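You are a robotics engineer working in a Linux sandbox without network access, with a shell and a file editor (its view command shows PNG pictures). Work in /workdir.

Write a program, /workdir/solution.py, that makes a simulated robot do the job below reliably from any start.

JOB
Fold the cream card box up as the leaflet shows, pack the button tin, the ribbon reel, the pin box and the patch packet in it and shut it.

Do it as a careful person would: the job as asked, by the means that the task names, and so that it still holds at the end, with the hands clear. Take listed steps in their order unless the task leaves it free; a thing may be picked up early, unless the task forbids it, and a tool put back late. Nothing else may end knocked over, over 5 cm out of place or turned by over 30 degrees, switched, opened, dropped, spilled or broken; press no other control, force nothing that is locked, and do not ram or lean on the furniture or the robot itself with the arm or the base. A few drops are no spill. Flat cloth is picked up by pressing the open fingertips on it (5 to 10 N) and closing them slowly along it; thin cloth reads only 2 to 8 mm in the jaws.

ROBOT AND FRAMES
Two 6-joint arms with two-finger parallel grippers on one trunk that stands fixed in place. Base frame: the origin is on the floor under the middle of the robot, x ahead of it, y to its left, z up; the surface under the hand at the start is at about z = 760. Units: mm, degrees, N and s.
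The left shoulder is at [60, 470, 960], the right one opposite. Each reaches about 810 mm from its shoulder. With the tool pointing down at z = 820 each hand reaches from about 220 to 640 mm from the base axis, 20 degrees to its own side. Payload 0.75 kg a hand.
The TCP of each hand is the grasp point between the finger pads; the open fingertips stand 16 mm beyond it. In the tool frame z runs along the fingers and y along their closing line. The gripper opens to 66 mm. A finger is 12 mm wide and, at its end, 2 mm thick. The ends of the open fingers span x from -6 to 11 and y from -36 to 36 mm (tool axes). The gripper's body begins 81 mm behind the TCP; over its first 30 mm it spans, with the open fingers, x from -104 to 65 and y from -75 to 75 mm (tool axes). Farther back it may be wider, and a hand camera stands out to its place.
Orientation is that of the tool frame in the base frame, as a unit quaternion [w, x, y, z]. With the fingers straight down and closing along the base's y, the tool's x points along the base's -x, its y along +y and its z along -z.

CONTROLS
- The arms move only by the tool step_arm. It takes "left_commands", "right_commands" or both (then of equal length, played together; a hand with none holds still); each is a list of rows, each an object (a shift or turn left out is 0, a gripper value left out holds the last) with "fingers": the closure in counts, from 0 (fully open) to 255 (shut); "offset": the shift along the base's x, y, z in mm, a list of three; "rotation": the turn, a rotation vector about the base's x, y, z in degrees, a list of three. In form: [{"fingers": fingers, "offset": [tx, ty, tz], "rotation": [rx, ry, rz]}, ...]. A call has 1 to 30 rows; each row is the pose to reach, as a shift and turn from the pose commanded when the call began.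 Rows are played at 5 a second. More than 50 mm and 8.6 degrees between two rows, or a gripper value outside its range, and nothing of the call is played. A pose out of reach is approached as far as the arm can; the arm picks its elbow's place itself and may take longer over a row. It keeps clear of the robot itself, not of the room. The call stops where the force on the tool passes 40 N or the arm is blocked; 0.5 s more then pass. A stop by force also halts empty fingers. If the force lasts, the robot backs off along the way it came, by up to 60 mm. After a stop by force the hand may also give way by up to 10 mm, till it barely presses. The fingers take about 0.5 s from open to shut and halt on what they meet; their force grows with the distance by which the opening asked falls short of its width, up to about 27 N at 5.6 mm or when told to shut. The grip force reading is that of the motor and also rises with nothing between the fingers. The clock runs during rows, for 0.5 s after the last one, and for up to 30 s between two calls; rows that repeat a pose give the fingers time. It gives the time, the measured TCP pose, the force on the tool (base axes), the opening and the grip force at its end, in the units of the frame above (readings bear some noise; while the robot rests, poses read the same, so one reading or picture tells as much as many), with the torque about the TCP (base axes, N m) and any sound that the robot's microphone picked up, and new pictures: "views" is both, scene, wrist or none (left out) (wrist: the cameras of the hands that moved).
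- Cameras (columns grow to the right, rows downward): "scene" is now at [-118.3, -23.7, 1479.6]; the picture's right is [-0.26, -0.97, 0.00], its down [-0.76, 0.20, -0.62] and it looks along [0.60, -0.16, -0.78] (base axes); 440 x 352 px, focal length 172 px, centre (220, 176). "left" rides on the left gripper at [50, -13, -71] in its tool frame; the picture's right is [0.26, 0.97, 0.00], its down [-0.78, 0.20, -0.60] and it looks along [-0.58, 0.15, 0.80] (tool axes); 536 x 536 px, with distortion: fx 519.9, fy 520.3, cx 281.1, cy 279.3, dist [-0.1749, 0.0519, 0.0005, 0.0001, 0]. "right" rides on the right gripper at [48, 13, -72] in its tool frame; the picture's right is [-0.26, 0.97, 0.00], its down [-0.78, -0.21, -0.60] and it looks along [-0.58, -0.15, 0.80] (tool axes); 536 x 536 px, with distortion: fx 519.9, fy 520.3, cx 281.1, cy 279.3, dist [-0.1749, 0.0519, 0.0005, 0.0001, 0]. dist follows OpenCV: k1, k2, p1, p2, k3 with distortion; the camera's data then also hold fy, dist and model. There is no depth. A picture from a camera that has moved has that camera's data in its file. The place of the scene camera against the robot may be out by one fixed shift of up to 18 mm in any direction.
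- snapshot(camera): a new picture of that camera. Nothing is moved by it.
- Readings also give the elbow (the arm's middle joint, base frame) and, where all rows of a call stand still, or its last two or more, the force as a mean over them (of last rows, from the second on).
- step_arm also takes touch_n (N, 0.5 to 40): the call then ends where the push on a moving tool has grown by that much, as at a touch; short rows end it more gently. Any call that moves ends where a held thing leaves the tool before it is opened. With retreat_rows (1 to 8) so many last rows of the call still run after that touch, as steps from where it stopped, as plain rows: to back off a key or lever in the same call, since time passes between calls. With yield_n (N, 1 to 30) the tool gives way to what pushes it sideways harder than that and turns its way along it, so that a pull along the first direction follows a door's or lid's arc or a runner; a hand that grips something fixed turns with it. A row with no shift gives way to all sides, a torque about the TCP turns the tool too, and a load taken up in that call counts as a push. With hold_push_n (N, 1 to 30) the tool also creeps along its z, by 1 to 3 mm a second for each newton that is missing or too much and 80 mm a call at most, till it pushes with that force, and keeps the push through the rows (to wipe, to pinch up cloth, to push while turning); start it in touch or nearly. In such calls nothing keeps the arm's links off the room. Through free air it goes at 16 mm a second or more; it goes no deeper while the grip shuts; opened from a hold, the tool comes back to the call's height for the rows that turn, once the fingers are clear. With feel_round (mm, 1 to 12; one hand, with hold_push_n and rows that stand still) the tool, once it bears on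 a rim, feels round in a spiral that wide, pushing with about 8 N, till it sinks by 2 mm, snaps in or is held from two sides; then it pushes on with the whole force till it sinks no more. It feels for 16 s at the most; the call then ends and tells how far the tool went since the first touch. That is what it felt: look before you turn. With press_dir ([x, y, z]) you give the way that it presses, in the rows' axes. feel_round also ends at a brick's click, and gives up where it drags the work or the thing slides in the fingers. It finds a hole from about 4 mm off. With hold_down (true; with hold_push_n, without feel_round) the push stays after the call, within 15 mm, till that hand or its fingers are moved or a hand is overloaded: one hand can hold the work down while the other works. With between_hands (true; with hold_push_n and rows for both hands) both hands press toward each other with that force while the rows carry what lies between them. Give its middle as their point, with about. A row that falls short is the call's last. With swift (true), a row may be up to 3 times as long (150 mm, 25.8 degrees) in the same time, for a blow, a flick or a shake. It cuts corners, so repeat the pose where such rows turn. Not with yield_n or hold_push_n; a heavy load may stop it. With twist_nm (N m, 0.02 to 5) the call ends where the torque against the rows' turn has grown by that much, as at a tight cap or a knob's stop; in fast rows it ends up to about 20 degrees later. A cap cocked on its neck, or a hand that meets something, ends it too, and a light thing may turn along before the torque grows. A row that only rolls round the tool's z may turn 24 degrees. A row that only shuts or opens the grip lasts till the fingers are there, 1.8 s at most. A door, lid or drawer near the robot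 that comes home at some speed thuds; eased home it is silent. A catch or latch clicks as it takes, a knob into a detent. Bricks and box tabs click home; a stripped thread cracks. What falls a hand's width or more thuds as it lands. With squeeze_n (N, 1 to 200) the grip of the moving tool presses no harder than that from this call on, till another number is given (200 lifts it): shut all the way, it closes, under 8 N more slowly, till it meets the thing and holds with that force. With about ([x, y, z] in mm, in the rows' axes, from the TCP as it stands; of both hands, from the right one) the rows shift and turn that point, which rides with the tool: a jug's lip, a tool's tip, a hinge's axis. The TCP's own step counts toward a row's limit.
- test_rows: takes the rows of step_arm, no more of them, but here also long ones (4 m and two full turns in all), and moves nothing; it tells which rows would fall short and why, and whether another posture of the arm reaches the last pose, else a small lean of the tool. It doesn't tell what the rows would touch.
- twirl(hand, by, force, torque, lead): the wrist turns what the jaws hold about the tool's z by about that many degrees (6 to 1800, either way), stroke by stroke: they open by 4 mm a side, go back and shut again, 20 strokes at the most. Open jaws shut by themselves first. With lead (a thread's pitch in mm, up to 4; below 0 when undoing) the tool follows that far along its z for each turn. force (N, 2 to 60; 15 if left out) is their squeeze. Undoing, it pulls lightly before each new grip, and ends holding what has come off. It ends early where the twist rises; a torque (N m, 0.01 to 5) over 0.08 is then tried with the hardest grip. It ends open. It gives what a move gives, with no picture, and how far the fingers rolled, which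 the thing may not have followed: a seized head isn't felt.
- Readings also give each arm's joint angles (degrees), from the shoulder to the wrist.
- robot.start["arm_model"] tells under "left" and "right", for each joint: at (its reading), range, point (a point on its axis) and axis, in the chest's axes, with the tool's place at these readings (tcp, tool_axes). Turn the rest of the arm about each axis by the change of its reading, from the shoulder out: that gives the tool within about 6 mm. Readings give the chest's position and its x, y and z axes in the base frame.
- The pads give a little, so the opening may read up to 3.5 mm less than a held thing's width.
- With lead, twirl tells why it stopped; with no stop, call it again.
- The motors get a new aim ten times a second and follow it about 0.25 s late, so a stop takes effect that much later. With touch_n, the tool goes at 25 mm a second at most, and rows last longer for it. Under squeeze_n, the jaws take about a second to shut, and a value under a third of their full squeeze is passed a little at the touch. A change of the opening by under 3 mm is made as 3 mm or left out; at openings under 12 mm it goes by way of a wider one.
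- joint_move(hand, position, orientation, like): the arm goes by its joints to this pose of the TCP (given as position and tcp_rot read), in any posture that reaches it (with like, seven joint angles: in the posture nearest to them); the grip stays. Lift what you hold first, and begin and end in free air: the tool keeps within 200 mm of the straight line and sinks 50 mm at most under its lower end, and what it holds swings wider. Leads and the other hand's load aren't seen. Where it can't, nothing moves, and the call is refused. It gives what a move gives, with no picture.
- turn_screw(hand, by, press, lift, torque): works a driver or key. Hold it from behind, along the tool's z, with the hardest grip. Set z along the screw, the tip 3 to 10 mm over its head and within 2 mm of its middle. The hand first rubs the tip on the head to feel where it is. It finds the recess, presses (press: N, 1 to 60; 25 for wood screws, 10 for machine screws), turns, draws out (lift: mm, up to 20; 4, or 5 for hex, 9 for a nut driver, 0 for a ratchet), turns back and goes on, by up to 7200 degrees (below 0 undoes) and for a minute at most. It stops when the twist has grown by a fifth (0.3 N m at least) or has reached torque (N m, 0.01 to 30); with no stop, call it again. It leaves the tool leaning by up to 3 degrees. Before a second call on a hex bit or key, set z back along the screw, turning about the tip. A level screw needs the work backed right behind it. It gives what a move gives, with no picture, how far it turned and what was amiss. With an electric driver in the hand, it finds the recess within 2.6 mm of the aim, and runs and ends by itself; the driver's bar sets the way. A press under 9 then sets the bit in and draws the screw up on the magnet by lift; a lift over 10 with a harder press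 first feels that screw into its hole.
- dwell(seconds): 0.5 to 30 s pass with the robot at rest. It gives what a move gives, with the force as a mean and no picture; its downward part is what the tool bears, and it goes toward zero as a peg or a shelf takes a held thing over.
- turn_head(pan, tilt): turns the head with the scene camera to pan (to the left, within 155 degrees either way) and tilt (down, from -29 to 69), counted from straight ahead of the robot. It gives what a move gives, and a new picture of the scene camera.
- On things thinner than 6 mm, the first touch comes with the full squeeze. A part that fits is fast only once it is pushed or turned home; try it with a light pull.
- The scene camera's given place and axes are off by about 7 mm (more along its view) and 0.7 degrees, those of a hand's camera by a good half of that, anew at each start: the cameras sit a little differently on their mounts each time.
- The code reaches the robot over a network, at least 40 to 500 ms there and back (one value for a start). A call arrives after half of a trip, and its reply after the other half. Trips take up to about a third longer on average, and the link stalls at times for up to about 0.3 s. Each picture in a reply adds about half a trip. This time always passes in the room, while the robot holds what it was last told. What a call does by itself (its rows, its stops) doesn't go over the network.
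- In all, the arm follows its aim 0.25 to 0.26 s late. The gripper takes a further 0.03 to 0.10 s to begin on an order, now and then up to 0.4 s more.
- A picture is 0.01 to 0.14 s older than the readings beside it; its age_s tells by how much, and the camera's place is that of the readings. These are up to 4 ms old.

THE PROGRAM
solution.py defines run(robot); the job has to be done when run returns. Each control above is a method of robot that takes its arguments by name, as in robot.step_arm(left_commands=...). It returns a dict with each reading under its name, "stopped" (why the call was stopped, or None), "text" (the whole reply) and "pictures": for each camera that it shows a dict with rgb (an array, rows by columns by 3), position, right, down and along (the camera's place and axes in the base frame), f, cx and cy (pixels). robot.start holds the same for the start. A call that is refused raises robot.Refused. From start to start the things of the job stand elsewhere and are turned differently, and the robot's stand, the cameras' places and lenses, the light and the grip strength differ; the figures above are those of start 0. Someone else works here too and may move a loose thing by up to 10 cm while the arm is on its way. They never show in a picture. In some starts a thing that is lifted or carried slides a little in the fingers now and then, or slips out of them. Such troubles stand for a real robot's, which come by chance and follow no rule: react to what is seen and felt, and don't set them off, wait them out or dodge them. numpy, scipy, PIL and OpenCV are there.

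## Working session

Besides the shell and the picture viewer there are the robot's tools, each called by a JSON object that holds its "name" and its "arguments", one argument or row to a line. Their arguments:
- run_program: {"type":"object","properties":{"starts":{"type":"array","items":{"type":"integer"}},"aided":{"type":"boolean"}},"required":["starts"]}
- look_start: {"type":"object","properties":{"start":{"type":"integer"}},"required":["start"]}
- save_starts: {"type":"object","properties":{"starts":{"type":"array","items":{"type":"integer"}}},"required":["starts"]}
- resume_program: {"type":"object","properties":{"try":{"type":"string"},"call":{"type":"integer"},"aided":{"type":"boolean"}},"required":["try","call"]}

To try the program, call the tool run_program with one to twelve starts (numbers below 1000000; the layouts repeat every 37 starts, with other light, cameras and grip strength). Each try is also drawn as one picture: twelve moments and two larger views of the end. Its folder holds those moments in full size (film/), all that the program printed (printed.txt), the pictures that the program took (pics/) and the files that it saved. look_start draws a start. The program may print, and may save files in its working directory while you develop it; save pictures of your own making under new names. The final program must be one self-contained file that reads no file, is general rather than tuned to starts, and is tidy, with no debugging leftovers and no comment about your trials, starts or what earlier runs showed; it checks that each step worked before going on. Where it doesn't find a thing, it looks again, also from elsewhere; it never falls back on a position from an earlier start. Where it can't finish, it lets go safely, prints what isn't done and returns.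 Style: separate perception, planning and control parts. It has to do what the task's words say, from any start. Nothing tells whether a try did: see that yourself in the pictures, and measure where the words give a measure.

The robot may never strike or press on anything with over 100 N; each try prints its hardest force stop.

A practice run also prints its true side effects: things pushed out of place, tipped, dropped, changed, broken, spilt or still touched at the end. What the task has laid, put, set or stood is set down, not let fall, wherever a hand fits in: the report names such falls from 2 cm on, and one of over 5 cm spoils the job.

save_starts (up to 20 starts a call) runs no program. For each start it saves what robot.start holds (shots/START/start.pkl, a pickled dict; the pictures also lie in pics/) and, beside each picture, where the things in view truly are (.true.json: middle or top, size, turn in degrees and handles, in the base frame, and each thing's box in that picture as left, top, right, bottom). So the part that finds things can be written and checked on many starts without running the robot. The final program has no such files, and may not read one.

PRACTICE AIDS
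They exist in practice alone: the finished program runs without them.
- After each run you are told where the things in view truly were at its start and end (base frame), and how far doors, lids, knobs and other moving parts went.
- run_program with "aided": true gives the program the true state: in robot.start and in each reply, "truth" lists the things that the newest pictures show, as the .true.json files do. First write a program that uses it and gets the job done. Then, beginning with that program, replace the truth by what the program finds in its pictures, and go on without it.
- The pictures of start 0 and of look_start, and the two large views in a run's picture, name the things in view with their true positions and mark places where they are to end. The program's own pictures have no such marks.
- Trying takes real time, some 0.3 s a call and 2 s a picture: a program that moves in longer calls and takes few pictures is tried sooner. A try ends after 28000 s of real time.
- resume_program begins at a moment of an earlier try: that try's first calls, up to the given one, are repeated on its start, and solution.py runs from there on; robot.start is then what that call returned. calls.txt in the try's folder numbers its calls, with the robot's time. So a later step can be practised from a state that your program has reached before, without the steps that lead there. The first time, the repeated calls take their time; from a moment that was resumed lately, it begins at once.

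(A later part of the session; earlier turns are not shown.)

View /workdir/v/scenes.png

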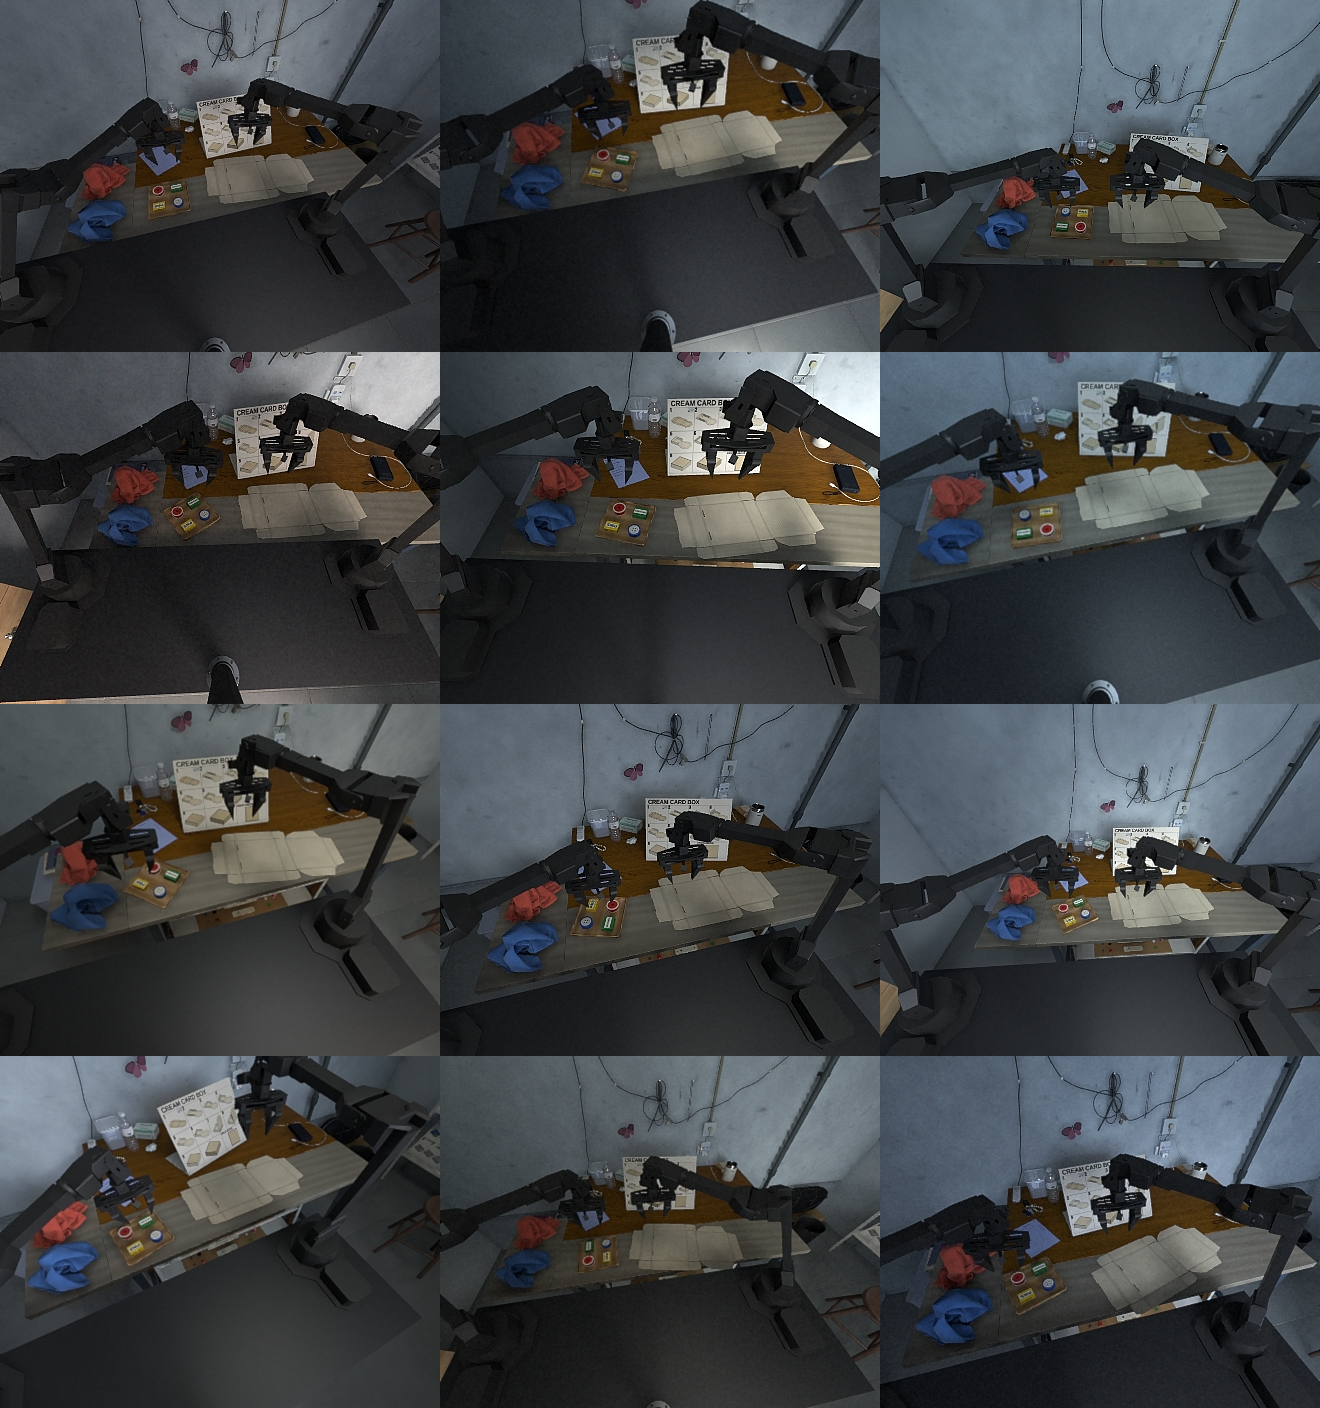

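View /workdir/v/s0.png

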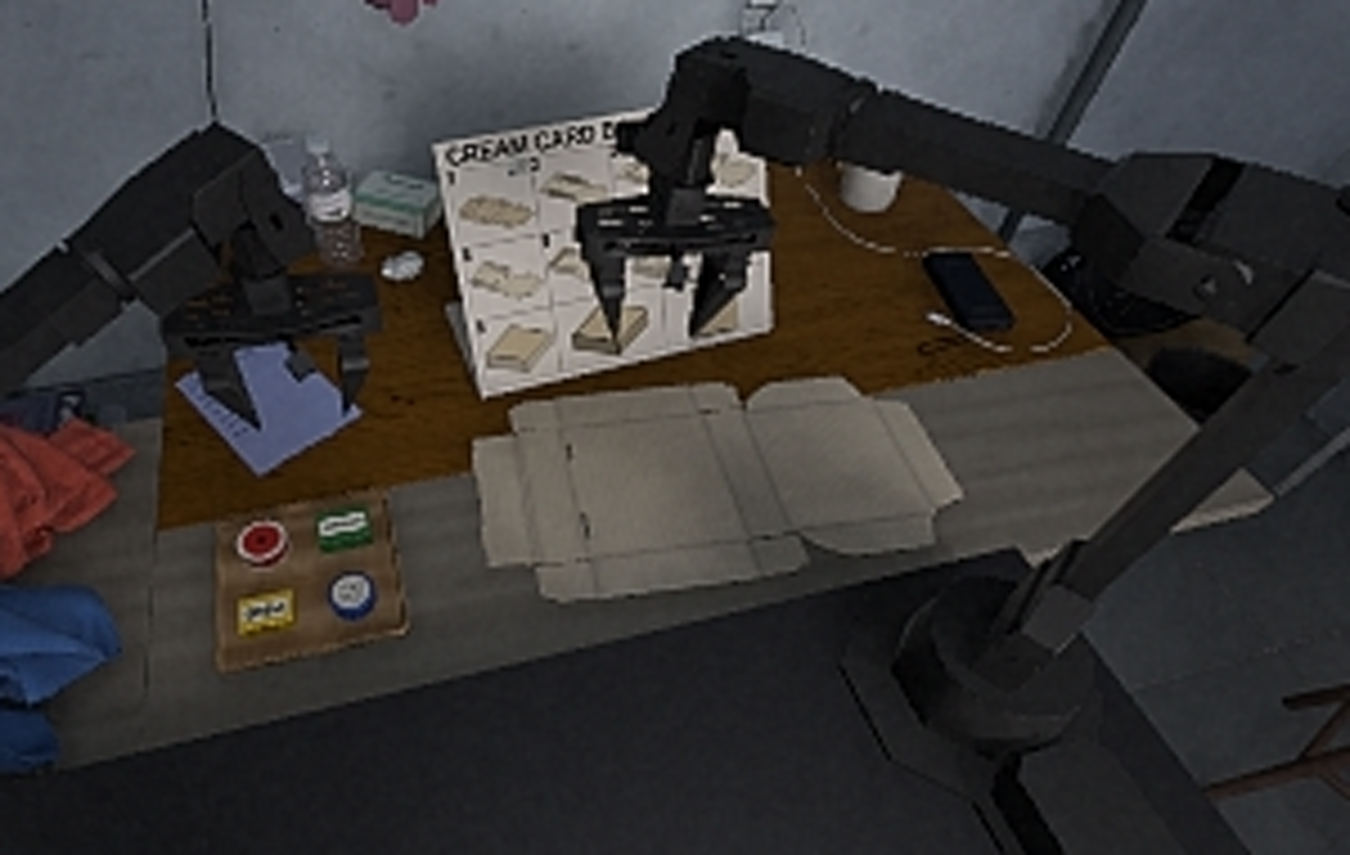

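View /workdir/v/rights.png

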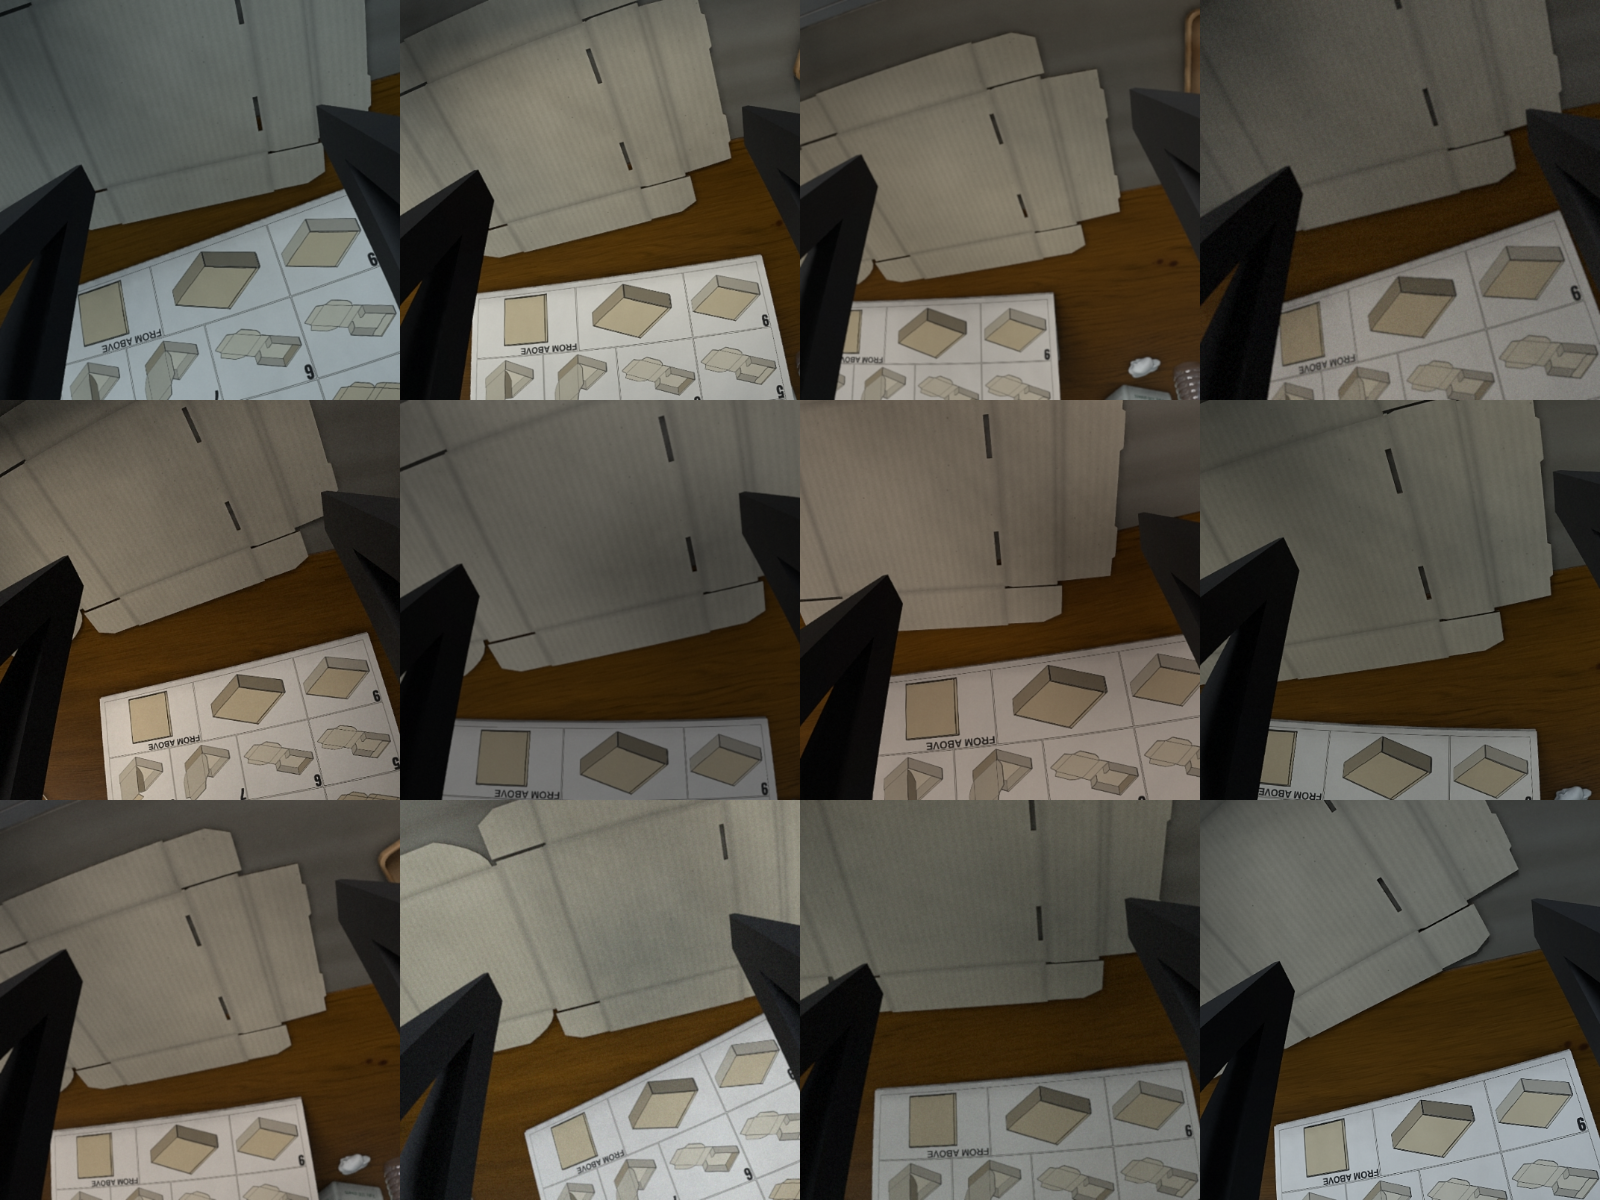

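```bash
cd /workdir; python3 -c "
import json,glob
seen=set()
for i in range(20):
    for c in ['scene','left','right']:
        for t in json.load(open(f'shots/{i}/pics/000_{c}.true.json'))['things']:
            if i==19 and t['name'] not in seen:
                seen.add(t['name']); print(t)
allnames=set()
for f in glob.glob('shots/*/pics/*.true.json'):
    for t in json.load(open(f))['things']: allnames.add(t['name'])
print(allnames)
"
```

```text
{'name': 'cream card box', 'centre': [395.0, -300.0, 761.0], 'size': [193.0, 183.0, 3.0], 'yaw': 180.0, 'tilt': 0, 'foot_top_z': [760.0, 763.0], 'box': [266, 119, 306, 152]}
{'name': 'button tin', 'centre': [425.0, 136.0, 774.0], 'size': [49.0, 49.0, 20.0], 'yaw': -106.0, 'tilt': 0, 'foot_top_z': [764.0, 784.0], 'box': [194, 119, 204, 129]}
{'name': 'cream card box inside', 'top': [395.0, -302.0, 763.0], 'size': [166.0, 146.0], 'yaw': 180.0}
{'name': 'ribbon reel', 'centre': [319.0, 77.0, 774.0], 'size': [50.0, 50.0, 20.0], 'yaw': -106.0, 'tilt': 0, 'foot_top_z': [764.0, 784.0], 'box': [204, 137, 215, 148]}
{'name': 'pin box', 'centre': [402.0, 53.0, 773.0], 'size': [52.0, 36.0, 18.0], 'yaw': -106.0, 'tilt': 0, 'foot_top_z': [764.0, 782.0], 'box': [209, 124, 221, 134]}
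{'name': 'patch packet', 'centre': [342.0, 160.0, 774.0], 'size': [56.0, 42.0, 20.0], 'yaw': -106.0, 'tilt': 0, 'foot_top_z': [764.0, 784.0], 'box': [186, 131, 200, 143]}
{'name': 'cream card box left side', 'centre': [517.0, -300.0, 761.0], 'moves': 'turns', 'axis': [0.0, -1.0, 0.0], 'pivot': [491.0, -300.0, 761.0], 'now': -0.0, 'shut_open': [90.0, 0.0], 'box': [266, 111, 300, 121]}
{'name': 'cream card box front wall', 'centre': [395.0, -183.0, 761.0], 'moves': 'turns', 'axis': [1.0, 0.0, 0.0], 'pivot': [395.0, -209.0, 761.0], 'now': -0.0, 'shut_open': [90.0, 0.0], 'box': [256, 118, 268, 151]}
{'name': 'cream card box back wall', 'centre': [395.0, -418.0, 761.0], 'moves': 'turns', 'axis': [-1.0, 0.0, 0.0], 'pivot': [395.0, -392.0, 761.0], 'now': -0.0, 'shut_open': [90.0, 0.0], 'box': [301, 121, 317, 153]}
{'name': 'cream card box left front ear', 'centre': [517.0, -183.0, 761.0], 'handles': [[507.0, -160.0, 761.0]], 'moves': 'turns', 'axis': [1.0, 0.0, 0.0], 'pivot': [518.0, -212.0, 761.0], 'now': -0.0, 'shut_open': [90.0, 0.0], 'box': [255, 111, 267, 119]}
{'name': 'cream card box wall top', 'centre': [395.0, -154.0, 761.0], 'moves': 'turns', 'axis': [1.0, 0.0, 0.0], 'pivot': [395.0, -158.0, 761.0], 'now': 0.0, 'shut_open': [90.0, 0.0], 'box': [255, 119, 257, 149]}
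{'name': 'cream card box left back ear', 'centre': [517.0, -417.0, 761.0], 'handles': [[507.0, -439.0, 761.0]], 'moves': 'turns', 'axis': [-1.0, 0.0, 0.0], 'pivot': [518.0, -389.0, 761.0], 'now': 0.0, 'shut_open': [90.0, 0.0], 'box': [299, 113, 311, 121]}
{'name': 'cream card box right side', 'centre': [273.0, -300.0, 761.0], 'moves': 'turns', 'axis': [0.0, 1.0, 0.0], 'pivot': [298.0, -300.0, 761.0], 'now': 0.0, 'shut_open': [90.0, 0.0], 'box': [268, 150, 307, 162]}
{'name': 'leaflet', 'centre': [673.0, -370.0, 893.0], 'size': [420.0, 193.0, 265.0], 'yaw': -97.0, 'tilt': 0, 'foot_top_z': [760.0, 1025.0], 'box': [254, 31, 363, 113]}
{'name': 'cream card box inner wall', 'centre': [395.0, -126.0, 761.0], 'handles': [[395.0, -109.0, 761.0]], 'moves': 'turns', 'axis': [1.0, 0.0, 0.0], 'pivot': [395.0, -151.0, 761.0], 'now': 0.0, 'shut_open': [90.0, 0.0], 'box': [245, 119, 256, 149]}
{'name': 'wooden tray', 'centre': [372.0, 107.0, 766.0], 'size': [190.0, 190.0, 12.0], 'yaw': -106.0, 'tilt': 0, 'foot_top_z': [760.0, 772.0], 'box': [180, 115, 228, 155]}
{'wooden tray', 'leaflet', 'button tin', 'cream card box right back ear', 'handwritten list', 'cream card box front wall', 'cream card box inside', 'cream card box right front ear', 'cream card box back wall', 'cream card box right side', 'cream card box', 'ribbon reel', 'cream card box wall top', 'cream card box left front ear', 'cream card box left back ear', 'blue shorts', 'patch packet', 'cream card box left side', 'cream card box right lid wing', 'cream card box inner wall', 'pin box'}
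```

{"name": "save_starts", "arguments": {
  "starts": [20,21,22,23,24,25,26,27,28,29,30,31,32,33,34,35,36]
}}

```text
shots/20: start.pkl, pics/000_scene.true.json, pics/000_right.true.json, pics/000_left.true.json
shots/21: start.pkl, pics/000_scene.true.json, pics/000_right.true.json, pics/000_left.true.json
shots/22: start.pkl, pics/000_scene.true.json, pics/000_right.true.json, pics/000_left.true.json
shots/23: start.pkl, pics/000_scene.true.json, pics/000_right.true.json, pics/000_left.true.json
shots/24: start.pkl, pics/000_scene.true.json, pics/000_right.true.json, pics/000_left.true.json
shots/25: start.pkl, pics/000_scene.true.json, pics/000_right.true.json, pics/000_left.true.json
shots/26: start.pkl, pics/000_scene.true.json, pics/000_right.true.json, pics/000_left.true.json
shots/27: start.pkl, pics/000_scene.true.json, pics/000_right.true.json, pics/000_left.true.json
shots/28: start.pkl, pics/000_scene.true.json, pics/000_right.true.json, pics/000_left.true.json
shots/29: start.pkl, pics/000_scene.true.json, pics/000_right.true.json, pics/000_left.true.json
shots/30: start.pkl, pics/000_scene.true.json, pics/000_right.true.json, pics/000_left.true.json
shots/31: start.pkl, pics/000_scene.true.json, pics/000_right.true.json, pics/000_left.true.json
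shots/32: start.pkl, pics/000_scene.true.json, pics/000_right.true.json, pics/000_left.true.json
shots/33: start.pkl, pics/000_scene.true.json, pics/000_right.true.json, pics/000_left.true.json
shots/34: start.pkl, pics/000_scene.true.json, pics/000_right.true.json, pics/000_left.true.json
shots/35: start.pkl, pics/000_scene.true.json, pics/000_right.true.json, pics/000_left.true.json
shots/36: start.pkl, pics/000_scene.true.json, pics/000_right.true.json, pics/000_left.true.json
```

```bash
cd /workdir; python3 -c "
import json,pickle
import numpy as np
for i in range(37):
    T={}
    for c in ['scene','left','right']:
        for t in json.load(open(f'shots/{i}/pics/000_{c}.true.json'))['things']: T[t['name']]=t
    s=pickle.load(open(f'shots/{i}/start.pkl','rb'))
    b=T.get('cream card box',{}); t=T.get('wooden tray',{}); l=T.get('leaflet',{})
    print(i,b.get('centre'),(b.get('yaw',0)%360)-180,'tray',t.get('centre')[:2],t.get('yaw'),'leaf',l.get('centre'),l.get('yaw'),'f',s['pictures']['scene']['f'],s['pictures']['right']['f'],np.round(s['pictures']['scene']['position']),s['pictures']['scene']['rgb'].shape[:2])
"
```

```text
0 [397.0, -302.0, 761.0] -6.0 tray [362.0, 93.0] 90.0 leaf None None f 171.9 519.9 [-118.  -24. 1480.] (352, 440)
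1 [403.0, -307.0, 761.0] 3.0 tray [353.0, 92.0] 67.0 leaf None None f 203.4 519.9 [-129.  -16. 1467.] (352, 440)
2 [455.0, -252.0, 761.0] 2.0 tray [417.0, 123.0] -92.0 leaf None None f 179.7 519.9 [-102.    2. 1499.] (352, 440)
3 [382.0, -309.0, 761.0] 2.0 tray [360.0, 114.0] 126.0 leaf None None f 190.6 519.9 [-126.   -3. 1468.] (352, 440)
4 [403.0, -257.0, 761.0] 9.0 tray [389.0, 135.0] 79.0 leaf None None f 227.4 519.9 [-120.    3. 1474.] (352, 440)
5 [445.0, -250.0, 761.0] 0.0 tray [378.0, 128.0] -93.0 leaf None None f 215.5 519.9 [-126.  -18. 1470.] (352, 440)
6 [479.0, -407.0, 761.0] -12.0 tray [460.0, 33.0] 48.0 leaf None None f 224.9 519.9 [-121.  -27. 1478.] (352, 440)
7 [445.0, -350.0, 762.0] 0.0 tray [441.0, 72.0] -17.0 leaf None None f 215.8 519.9 [-111.  -24. 1489.] (352, 440)
8 [501.0, -303.0, 761.0] 2.0 tray [458.0, 88.0] 116.0 leaf None None f 170.0 519.9 [-105.   -7. 1495.] (352, 440)
9 [495.0, -400.0, 761.0] 0.0 tray [428.0, 16.0] 101.0 leaf None None f 217.6 519.9 [-129.  -39. 1474.] (352, 440)
10 [394.0, -154.0, 761.0] -11.0 tray [399.0, 209.0] -175.0 leaf None None f 170.4 519.9 [-115.  -14. 1482.] (352, 440)
11 [392.0, -350.0, 762.0] 16.0 tray [434.0, 87.0] 109.0 leaf None None f 226.1 519.9 [-110.  -26. 1492.] (352, 440)
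12 [510.0, -403.0, 761.0] 1.0 tray [472.0, 28.0] 145.0 leaf None None f 167.4 519.9 [-130.  -43. 1475.] (352, 440)
13 [461.0, -402.0, 761.0] 10.0 tray [435.0, 25.0] 169.0 leaf None None f 167.9 519.9 [-118.  -39. 1487.] (352, 440)
14 [347.0, -204.0, 761.0] 5.0 tray [385.0, 135.0] -87.0 leaf None None f 218.2 519.9 [-128.  -23. 1470.] (352, 440)
15 [423.0, -255.0, 761.0] 3.0 tray [385.0, 75.0] -172.0 leaf None None f 219.0 519.9 [-129.    3. 1465.] (352, 440)
16 [377.0, -151.0, 761.0] 1.0 tray [379.0, 208.0] 165.0 leaf None None f 184.2 519.9 [-125.   -6. 1469.] (352, 440)
17 [392.0, -303.0, 761.0] -6.0 tray [381.0, 83.0] 95.0 leaf None None f 169.2 519.9 [-128.  -37. 1475.] (352, 440)
18 [416.0, -153.0, 761.0] 21.0 tray [408.0, 181.0] 102.0 leaf None None f 214.7 519.9 [-124.    3. 1470.] (352, 440)
19 [395.0, -300.0, 761.0] 0.0 tray [372.0, 107.0] -106.0 leaf [673.0, -370.0, 893.0] -97.0 f 167.8 519.9 [-140.    5. 1457.] (352, 440)
20 [435.0, -357.0, 761.0] 0.0 tray [378.0, 67.0] -98.0 leaf None None f 199.4 519.9 [-110.  -11. 1488.] (352, 440)
21 [445.0, -350.0, 761.0] 0.0 tray [437.0, 78.0] 96.0 leaf None None f 175.1 519.9 [-124.  -17. 1471.] (352, 440)
22 [450.0, -258.0, 761.0] -2.0 tray [418.0, 93.0] -96.0 leaf None None f 219.5 519.9 [-118.  -27. 1482.] (352, 440)
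23 [445.0, -350.0, 761.0] 0.0 tray [425.0, 88.0] 104.0 leaf None None f 194.4 519.9 [-114.  -13. 1482.] (352, 440)
24 [434.0, -304.0, 761.0] 2.0 tray [425.0, 136.0] -4.0 leaf None None f 224.4 519.9 [-120.  -23. 1477.] (352, 440)
25 [401.0, -251.0, 761.0] -14.0 tray [427.0, 146.0] 118.0 leaf None None f 165.8 519.9 [-123.  -21. 1474.] (352, 440)
26 [434.0, -355.0, 761.0] 7.0 tray [407.0, -4.0] 27.0 leaf None None f 192.8 519.9 [-104.  -15. 1497.] (352, 440)
27 [405.0, -202.0, 761.0] -2.0 tray [354.0, 136.0] -83.0 leaf None None f 209.9 519.9 [-123.  -14. 1472.] (352, 440)
28 [445.0, -250.0, 761.0] 0.0 tray [401.0, 130.0] -65.0 leaf None None f 165.0 519.9 [-118.  -20. 1479.] (352, 440)
29 [426.0, -354.0, 761.0] 1.0 tray [402.0, 64.0] -9.0 leaf None None f 187.5 519.9 [-134.   -3. 1462.] (352, 440)
30 [459.0, -405.0, 761.0] -7.0 tray [459.0, 30.0] 103.0 leaf None None f 165.0 519.9 [-114.  -12. 1482.] (352, 440)Traceback (most recent call last):
  File "<string>", line 10, in <module>
    print(i,b.get('centre'),(b.get('yaw',0)%360)-180,'tray',t.get('centre')[:2],t.get('yaw'),'leaf',l.get('centre'),l.get('yaw'),'f',s['pictures']['scene']['f'],s['pictures']['right']['f'],np.round(s['pictures']['scene']['position']),s['pictures']['scene']['rgb'].shape[:2])
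                                                            ~~~~~~~~~~~~~~~^^^^
TypeError: 'NoneType' object is not subscriptable
```

```bash
cd /workdir; mkdir -p dev; cat > solution.py <<'EOF'
import numpy as np, pickle, os, sys
from scipy.spatial.transform import Rotation as Rot
def quat(q): return Rot.from_quat([q[1],q[2],q[3],q[0]])
DOWN=Rot.from_matrix(np.diag([-1.,1,-1]))
class Arm:
    def __init__(s,robot,name):
        s.r=robot; s.n=name
        s.p=np.array(robot.start[name+'_position']); s.R=quat(robot.start[name+'_tcp_rot'])
    def go(s,p,R,views='none',f=None,step=40,**k):
        p=np.array(p,float)
        d=p-s.p; rv=(R*s.R.inv()).as_rotvec(degrees=True)
        n=int(max(1,np.ceil(np.linalg.norm(d)/step),np.ceil(np.linalg.norm(rv)/8)))
        rows=[dict(offset=list(d*(i+1)/n),rotation=list(rv*(i+1)/n)) for i in range(n)]
        if f is not None:
            for r in rows: r['fingers']=f
        rows+= [rows[-1]]*2
        o=s.r.step_arm(**{s.n+'_commands':rows},views=views,**k)
        s.p=p; s.R=R
        print(s.n,'cmd',p,'got',o[s.n+'_position'],'rot err',np.round((quat(o[s.n+'_tcp_rot'])*R.inv()).as_rotvec(degrees=True),2),o[s.n+'_wrist_force'],o['stopped'])
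        return o
def run(robot):
    print(os.getcwd(), os.listdir('.'))
    print([a for a in dir(robot) if not a.startswith('_')])
    R=Arm(robot,'right'); L=Arm(robot,'left')
    ry=lambda a:Rot.from_euler('y',a,degrees=True)
    rz=lambda a:Rot.from_euler('z',a,degrees=True)
    o=R.go([400,-250,1020],rz(15)*ry(-35)*DOWN,views='wrist')
    print(o['text'])
    o=R.go([420,-400,1020],rz(15)*ry(-35)*DOWN,views='wrist')
    o=R.go([380,-330,1100],rz(15)*ry(-25)*DOWN,views='wrist')
    o=R.go([300,-280,1100],rz(15)*ry(15)*DOWN,views='wrist')
    o=R.go([330,-500,1100],rz(15)*ry(15)*DOWN,views='both')
    print(o.get('truth'))
    print(robot.test_rows(right_commands=[dict(offset=[0,0,-300],rotation=[60,0,0])]))
EOF
```

```text
(no output)
```

{"name": "run_program", "arguments": {
  "starts": [19],
  "aided": true
}}

```text
start 19: the program ran to its end; ended at 11 s after 6 calls; force stops 0; side effects: none; picture: runs/004_start19/film.png
truly, at the start (base frame, mm): cream card box middle [395.0, -300.0, 761.0], turned 180.0 degrees; button tin middle [425.0, 136.0, 774.0], turned -106.0 degrees; cream card box inside top [395.0, -302.0, 763.0], turned 180.0 degrees; ribbon reel middle [319.0, 77.0, 774.0], turned -106.0 degrees; pin box middle [402.0, 53.0, 773.0], turned -106.0 degrees; patch packet middle [342.0, 160.0, 774.0], turned -106.0 degrees; cream card box left side middle [517.0, -300.0, 761.0], turned to -0.0 degrees (shut 90.0, open 0.0); cream card box front wall middle [395.0, -183.0, 761.0], turned to -0.0 degrees (shut 90.0, open 0.0); cream card box back wall middle [395.0, -418.0, 761.0], turned to -0.0 degrees (shut 90.0, open 0.0); cream card box left front ear middle [517.0, -183.0, 761.0], turned to -0.0 degrees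 (shut 90.0, open 0.0); cream card box wall top middle [395.0, -154.0, 761.0], turned to 0.0 degrees (shut 90.0, open 0.0); cream card box left back ear middle [517.0, -417.0, 761.0], turned to 0.0 degrees (shut 90.0, open 0.0); cream card box right side middle [273.0, -300.0, 761.0], turned to 0.0 degrees (shut 90.0, open 0.0); leaflet middle [673.0, -370.0, 893.0], turned -97.0 degrees; cream card box inner wall middle [395.0, -126.0, 761.0], turned to 0.0 degrees (shut 90.0, open 0.0); wooden tray middle [372.0, 107.0, 766.0], turned -106.0 degrees
truly, at the end (base frame, mm): cream card box middle [395.0, -300.0, 761.0], turned 180.0 degrees; button tin middle [425.0, 136.0, 774.0], turned -106.0 degrees; cream card box inside top [395.0, -302.0, 763.0], turned 180.0 degrees; ribbon reel middle [319.0, 77.0, 774.0], turned -106.0 degrees; pin box middle [402.0, 53.0, 773.0], turned -106.0 degrees; patch packet middle [342.0, 160.0, 774.0], turned -106.0 degrees; wooden tray middle [372.0, 107.0, 766.0], turned -106.0 degrees; cream card box right lid wing middle [283.0, -533.0, 761.0], turned to 0.0 degrees (shut 90.0, open 0.0); cream card box inner wall middle [395.0, -126.0, 761.0], turned to 0.0 degrees (shut 90.0, open 0.0); cream card box lid middle [395.0, -530.0, 761.0], turned to 0.0 degrees (shut 90.0, open 0.0); cream card box right back ear middle [273.0, -417.0, 761.0], turned to 0.0 degrees (shut 90.0, open 0.0); cream card box back wall middle [395.0, -418.0, 761.0], turned to -0.0 degrees (shut 90.0, open 0.0); cream card box wall top middle [395.0, -154.0, 761.0], turned to 0.0 degrees (shut 90.0, open 0.0); cream card box right front ear middle [273.0, -183.0, 761.0], turned to -0.0 degrees (shut 90.0, open 0.0); cream card box lid flap middle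 [395.0, -637.0, 761.0], turned to 0.0 degrees (shut 90.0, open 0.0); cream card box front wall middle [395.0, -183.0, 761.0], turned to -0.0 degrees (shut 90.0, open 0.0)
truly, parts that move: cream card box left side turns from 90 (shut) to 0 (open) degrees: -0 at the start, -0 to -0 on the way, -0 at the end; cream card box front wall turns from 90 (shut) to 0 (open) degrees: -0 at the start, -0 to -0 on the way, -0 at the end; cream card box back wall turns from 90 (shut) to 0 (open) degrees: -0 at the start, -0 to -0 on the way, -0 at the end; cream card box left front ear turns from 90 (shut) to 0 (open) degrees: -0 at the start, -0 to -0 on the way, -0 at the end; cream card box wall top turns from 90 (shut) to 0 (open) degrees: 0 at the start, 0 to 0 on the way, 0 at the end; cream card box left back ear turns from 90 (shut) to 0 (open) degrees: 0 at the start, 0 to 0 on the way, 0 at the end; cream card box right side turns from 90 (shut) to 0 (open) degrees: 0 at the start, 0 to 0 on the way, 0 at the end; cream card box inner wall turns from 90 (shut) to 0 (open) degrees: 0 at the start, 0 to 0 on the way, 0 at the end
], 'size': [166.0, 146.0], 'yaw': 180.0}, {'name': 'ribbon reel', 'centre': [319.0, 77.0, 774.0], 'size': [50.0, 50.0, 20.0], 'yaw': -106.0, 'tilt': 0, 'foot_top_z': [764.0, 784.0]}, {'name': 'pin box', 'centre': [402.0, 53.0, 773.0], 'size': [52.0, 36.0, 18.0], 'yaw': -106.0, 'tilt': 0, 'foot_top_z': [764.0, 782.0]}, {'name': 'patch packet', 'centre': [342.0, 160.0, 774.0], 'size': [56.0, 42.0, 20.0], 'yaw': -106.0, 'tilt': 0, 'foot_top_z': [764.0, 784.0]}, {'name': 'wooden tray', 'centre': [372.0, 107.0, 766.0], 'size': [190.0, 190.0, 12.0], 'yaw': -106.0, 'tilt': 0, 'foot_top_z': [760.0, 772.0]}, {'name': 'cream card box right lid wing', 'centre':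 [283.0, -533.0, 761.0], 'handles': [[268.0, -545.0, 761.0]], 'moves': 'turns', 'axis': [0.0, 1.0, 0.0], 'pivot': [303.0, -530.0, 761.0], 'now': 0.0, 'shut_open': [90.0, 0.0]}, {'name': 'cream card box inner wall', 'centre': [395.0, -126.0, 761.0], 'handles': [[395.0, -109.0, 761.0]], 'moves': 'turns', 'axis': [1.0, 0.0, 0.0], 'pivot': [395.0, -151.0, 761.0], 'now': 0.0, 'shut_open': [90.0, 0.0]}, {'name': 'cream card box lid', 'centre': [395.0, -530.0, 761.0], 'moves': 'turns', 'axis': [-1.0, 0.0, 0.0], 'pivot': [395.0, -443.0, 761.0], 'now': 0.0, 'shut_open': [90.0, 0.0]}, {'name': 'cream card box right back ear', 'centre': [273.0, -417.0, 761.0], 'handles': [[277.0, -439.0, 761.0]], 'moves': 'turns', 'axis': [-1.0, 0.0, 0.0], 'pivot': [272.0, -389.0, 761.0], 'now': 0.0, 'shut_open': [90.0, 0.0]}, {'name': 'cream card box back wall', 'centre': [395.0, -418.0, 761.0], 'moves': 'turns', 'axis': [-1.0, 0.0, 0.0], 'pivot': [395.0, -392.0, 761.0], 'now': -0.0, 'shut_open': [90.0, 0.0]}, {'name': 'cream card box wall top', 'centre': [395.0, -154.0, 761.0], 'moves': 'turns', 'axis': [1.0, 0.0, 0.0], 'pivot': [395.0, -158.0, 761.0], 'now': 0.0, 'shut_open': [90.0, 0.0]}, {'name': 'cream card box right front ear', 'centre': [273.0, -183.0, 761.0], 'handles': [[277.0, -160.0, 761.0]], 'moves': 'turns', 'axis': [1.0, 0.0, 0.0], 'pivot': [272.0, -212.0, 761.0], 'now': -0.0, 'shut_open': [90.0, 0.0]}, {'name': 'cream card box lid flap', 'centre': [395.0, -637.0, 761.0], 'handles': [[395.0, -651.0, 761.0]], 'moves': 'turns', 'axis': [-1.0, 0.0, 0.0], 'pivot': [395.0, -616.0, 761.0], 'now': 0.0, 'shut_open': [90.0, 0.0]}, {'name': 'cream card box front wall', 'centre': [395.0, -183.0, 761.0], 'moves': 'turns', 'axis': [1.0, 0.0, 0.0], 'pivot': [395.0, -209.0, 761.0], 'now': -0.0, 'shut_open':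 [90.0, 0.0]}], 'pictures': {}}
```

```bash
cd /workdir; ls runs/004_start19 runs/004_start19/*; cut -c1-700 runs/004_start19/printed.txt | head -40; cat runs/004_start19/calls.txt | cut -c1-300
```

```text
runs/004_start19/calls.txt
runs/004_start19/film.png
runs/004_start19/printed.txt
runs/004_start19/solution.py

runs/004_start19:
calls.txt
film
film.png
pics
printed.txt
solution.py

runs/004_start19/film:
00_0s.png
01_0s.png
02_6s.png
03_6s.png
04_6s.png
05_6s.png
06_11s.png
07_11s.png
08_11s.png
09_11s.png
10_11s.png
11_11s.png

runs/004_start19/pics:
000_left.json
000_left.png
000_right.json
000_right.png
000_scene.json
000_scene.png
001_right.json
001_right.png
002_right.json
002_right.png
003_right.json
003_right.png
005_right.json
005_right.png
006_right.json
006_right.png
006_scene.json
006_scene.png
/workdir/runs/004_start19 ['.link', 'solution.py', 'printed.txt', 'pics']
['Refused', 'start']
right cmd [ 400. -250. 1020.] got [400.9, -248.9, 1018.5] rot err [0.03 0.25 0.08] [2.6, 2.3, 0.0] None
time_s: 2.0
left_position: [285.5, 38.0, 1046.7]
left_tcp_rot: [-0.005, 0.003, 1.0, 0.01]
left_wrist_force: [-2.2, 3.5, -2.8]
left_mean force: [-1.69, 3.28, -1.98]
left_moment: [-0.07, -0.02, -0.01]
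left_finger_gap: 66.1
left_grasp_force: 0.1
left_joint angles: [62.4, 28.7, 0.0, 51.4, 0.0, 101.2, 62.1]
left_elbow: [151.0, 296.3, 1194.9]
right_position: [400.9, -248.9, 1018.5]
right_tcp_rot: [0.296, -0.125, 0.946, 0.04]
right_wrist_force: [2.6, 2.3, 0.0]
right_mean force: [2.05, 2.04, 0.93]
right_moment: [-0.05, 0.09, -0.01]
right_finger_gap: 66.1
right_grasp_force: 0.1
right_joint angles: [39.6, -9.0, 0.0, 115.0, -20.0, 43.6, 35.4]
right_elbow: [69.1, -461.9, 1266.0]
right joints allow a turn about the tool's z of: [140.0, -210.0]
chest position: [-0.1, 0.0, 960.1]
chest axes: [[1.0, 0.0, 0.0], [0.0, 1.0, 0.0], [0.0, 0.0, 1.0]]
head pan, tilt: [3.9, 67.6]
right cmd [ 420. -400. 1020.] got [420.8, -398.6, 1020.7] rot err [0.42 0.42 0.33] [2.4, 0.6, 1.4] None
right cmd [ 380. -330. 1100.] got [379.6, -329.2, 1100.5] rot err [ 0.18 -0.16  0.23] [-2.1, -1.8, -1.8] None
right cmd [ 300. -280. 1100.] got [301.4, -280.8, 1101.9] rot err [ 0.23 -0.26 -0.31] [-2.5, -1.9, -2.6] None
right cmd [ 330. -500. 1100.] got [328.4, -498.6, 1103.3] rot err [ 0.96  0.31 -0.41] [-2.5, 0.5, -0.9] None
[{'name': 'cream card box', 'centre': [395.0, -300.0, 761.0], 'size': [193.0, 183.0, 3.0], 'yaw': 180.0, 'tilt': 0, 'foot_top_z': [760.0, 763.0]}, {'name': 'button tin', 'centre': [425.0, 136.0, 774.0], 'size': [49.0, 49.0, 20.0], 'yaw': -106.0, 'tilt': 0, 'foot_top_z': [764.0, 784.0]}, {'name': 'cream card box inside', 'top': [395.0, -302.0, 763.0], 'size': [166.0, 146.0], 'yaw': 180.0}, {'name': 'ribbon reel', 'centre': [319.0, 77.0, 774.0], 'size': [50.0, 50.0, 20.0], 'yaw': -106.0, 'tilt': 0, 'foot_top_z': [764.0, 784.0]}, {'name': 'pin box', 'centre': [402.0, 53.0, 773.0], 'size': [52.0, 36.0, 18.0], 'yaw': -106.0, 'tilt': 0, 'foot_top_z': [764.0, 782.0]}, {'name': 'patch packet', 'cent
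{'stopped': None, 'text': 'every row is in reach', 'every row is in reach': '', 'truth': [{'name': 'cream card box', 'centre': [395.0, -300.0, 761.0], 'size': [193.0, 183.0, 3.0], 'yaw': 180.0, 'tilt': 0, 'foot_top_z': [760.0, 763.0]}, {'name': 'button tin', 'centre': [425.0, 136.0, 774.0], 'size': [49.0, 49.0, 20.0], 'yaw': -106.0, 'tilt': 0, 'foot_top_z': [764.0, 784.0]}, {'name': 'cream card box inside', 'top': [395.0, -302.0, 763.0], 'size': [166.0, 146.0], 'yaw': 180.0}, {'name': 'ribbon reel', 'centre': [319.0, 77.0, 774.0], 'size': [50.0, 50.0, 20.0], 'yaw': -106.0, 'tilt': 0, 'foot_top_z': [764.0, 784.0]}, {'name': 'pin box', 'centre': [402.0, 53.0, 773.0], 'size': [52.0, 36.0, 18.0]
1 2.0 s step_arm
2 4.0 s step_arm
3 5.8 s step_arm
4 8.2 s step_arm
5 10.5 s step_arm
6 10.9 s test_rows
```

```bash
cd /workdir; python3 -c "
import cv2, numpy as np
ims=[cv2.rotate(cv2.imread(f'runs/004_start19/pics/00{i}_right.png'),cv2.ROTATE_180) for i in (1,2,3,5,6)]
ims=[np.clip(i*1.4,0,255).astype(np.uint8) for i in ims]
cv2.imwrite('v/a.png',cv2.resize(np.hstack(ims[:2]),None,fx=1.7,fy=1.7,interpolation=cv2.INTER_CUBIC))
cv2.imwrite('v/b.png',np.hstack(ims[2:]))
"
```

```text
(no output)
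```

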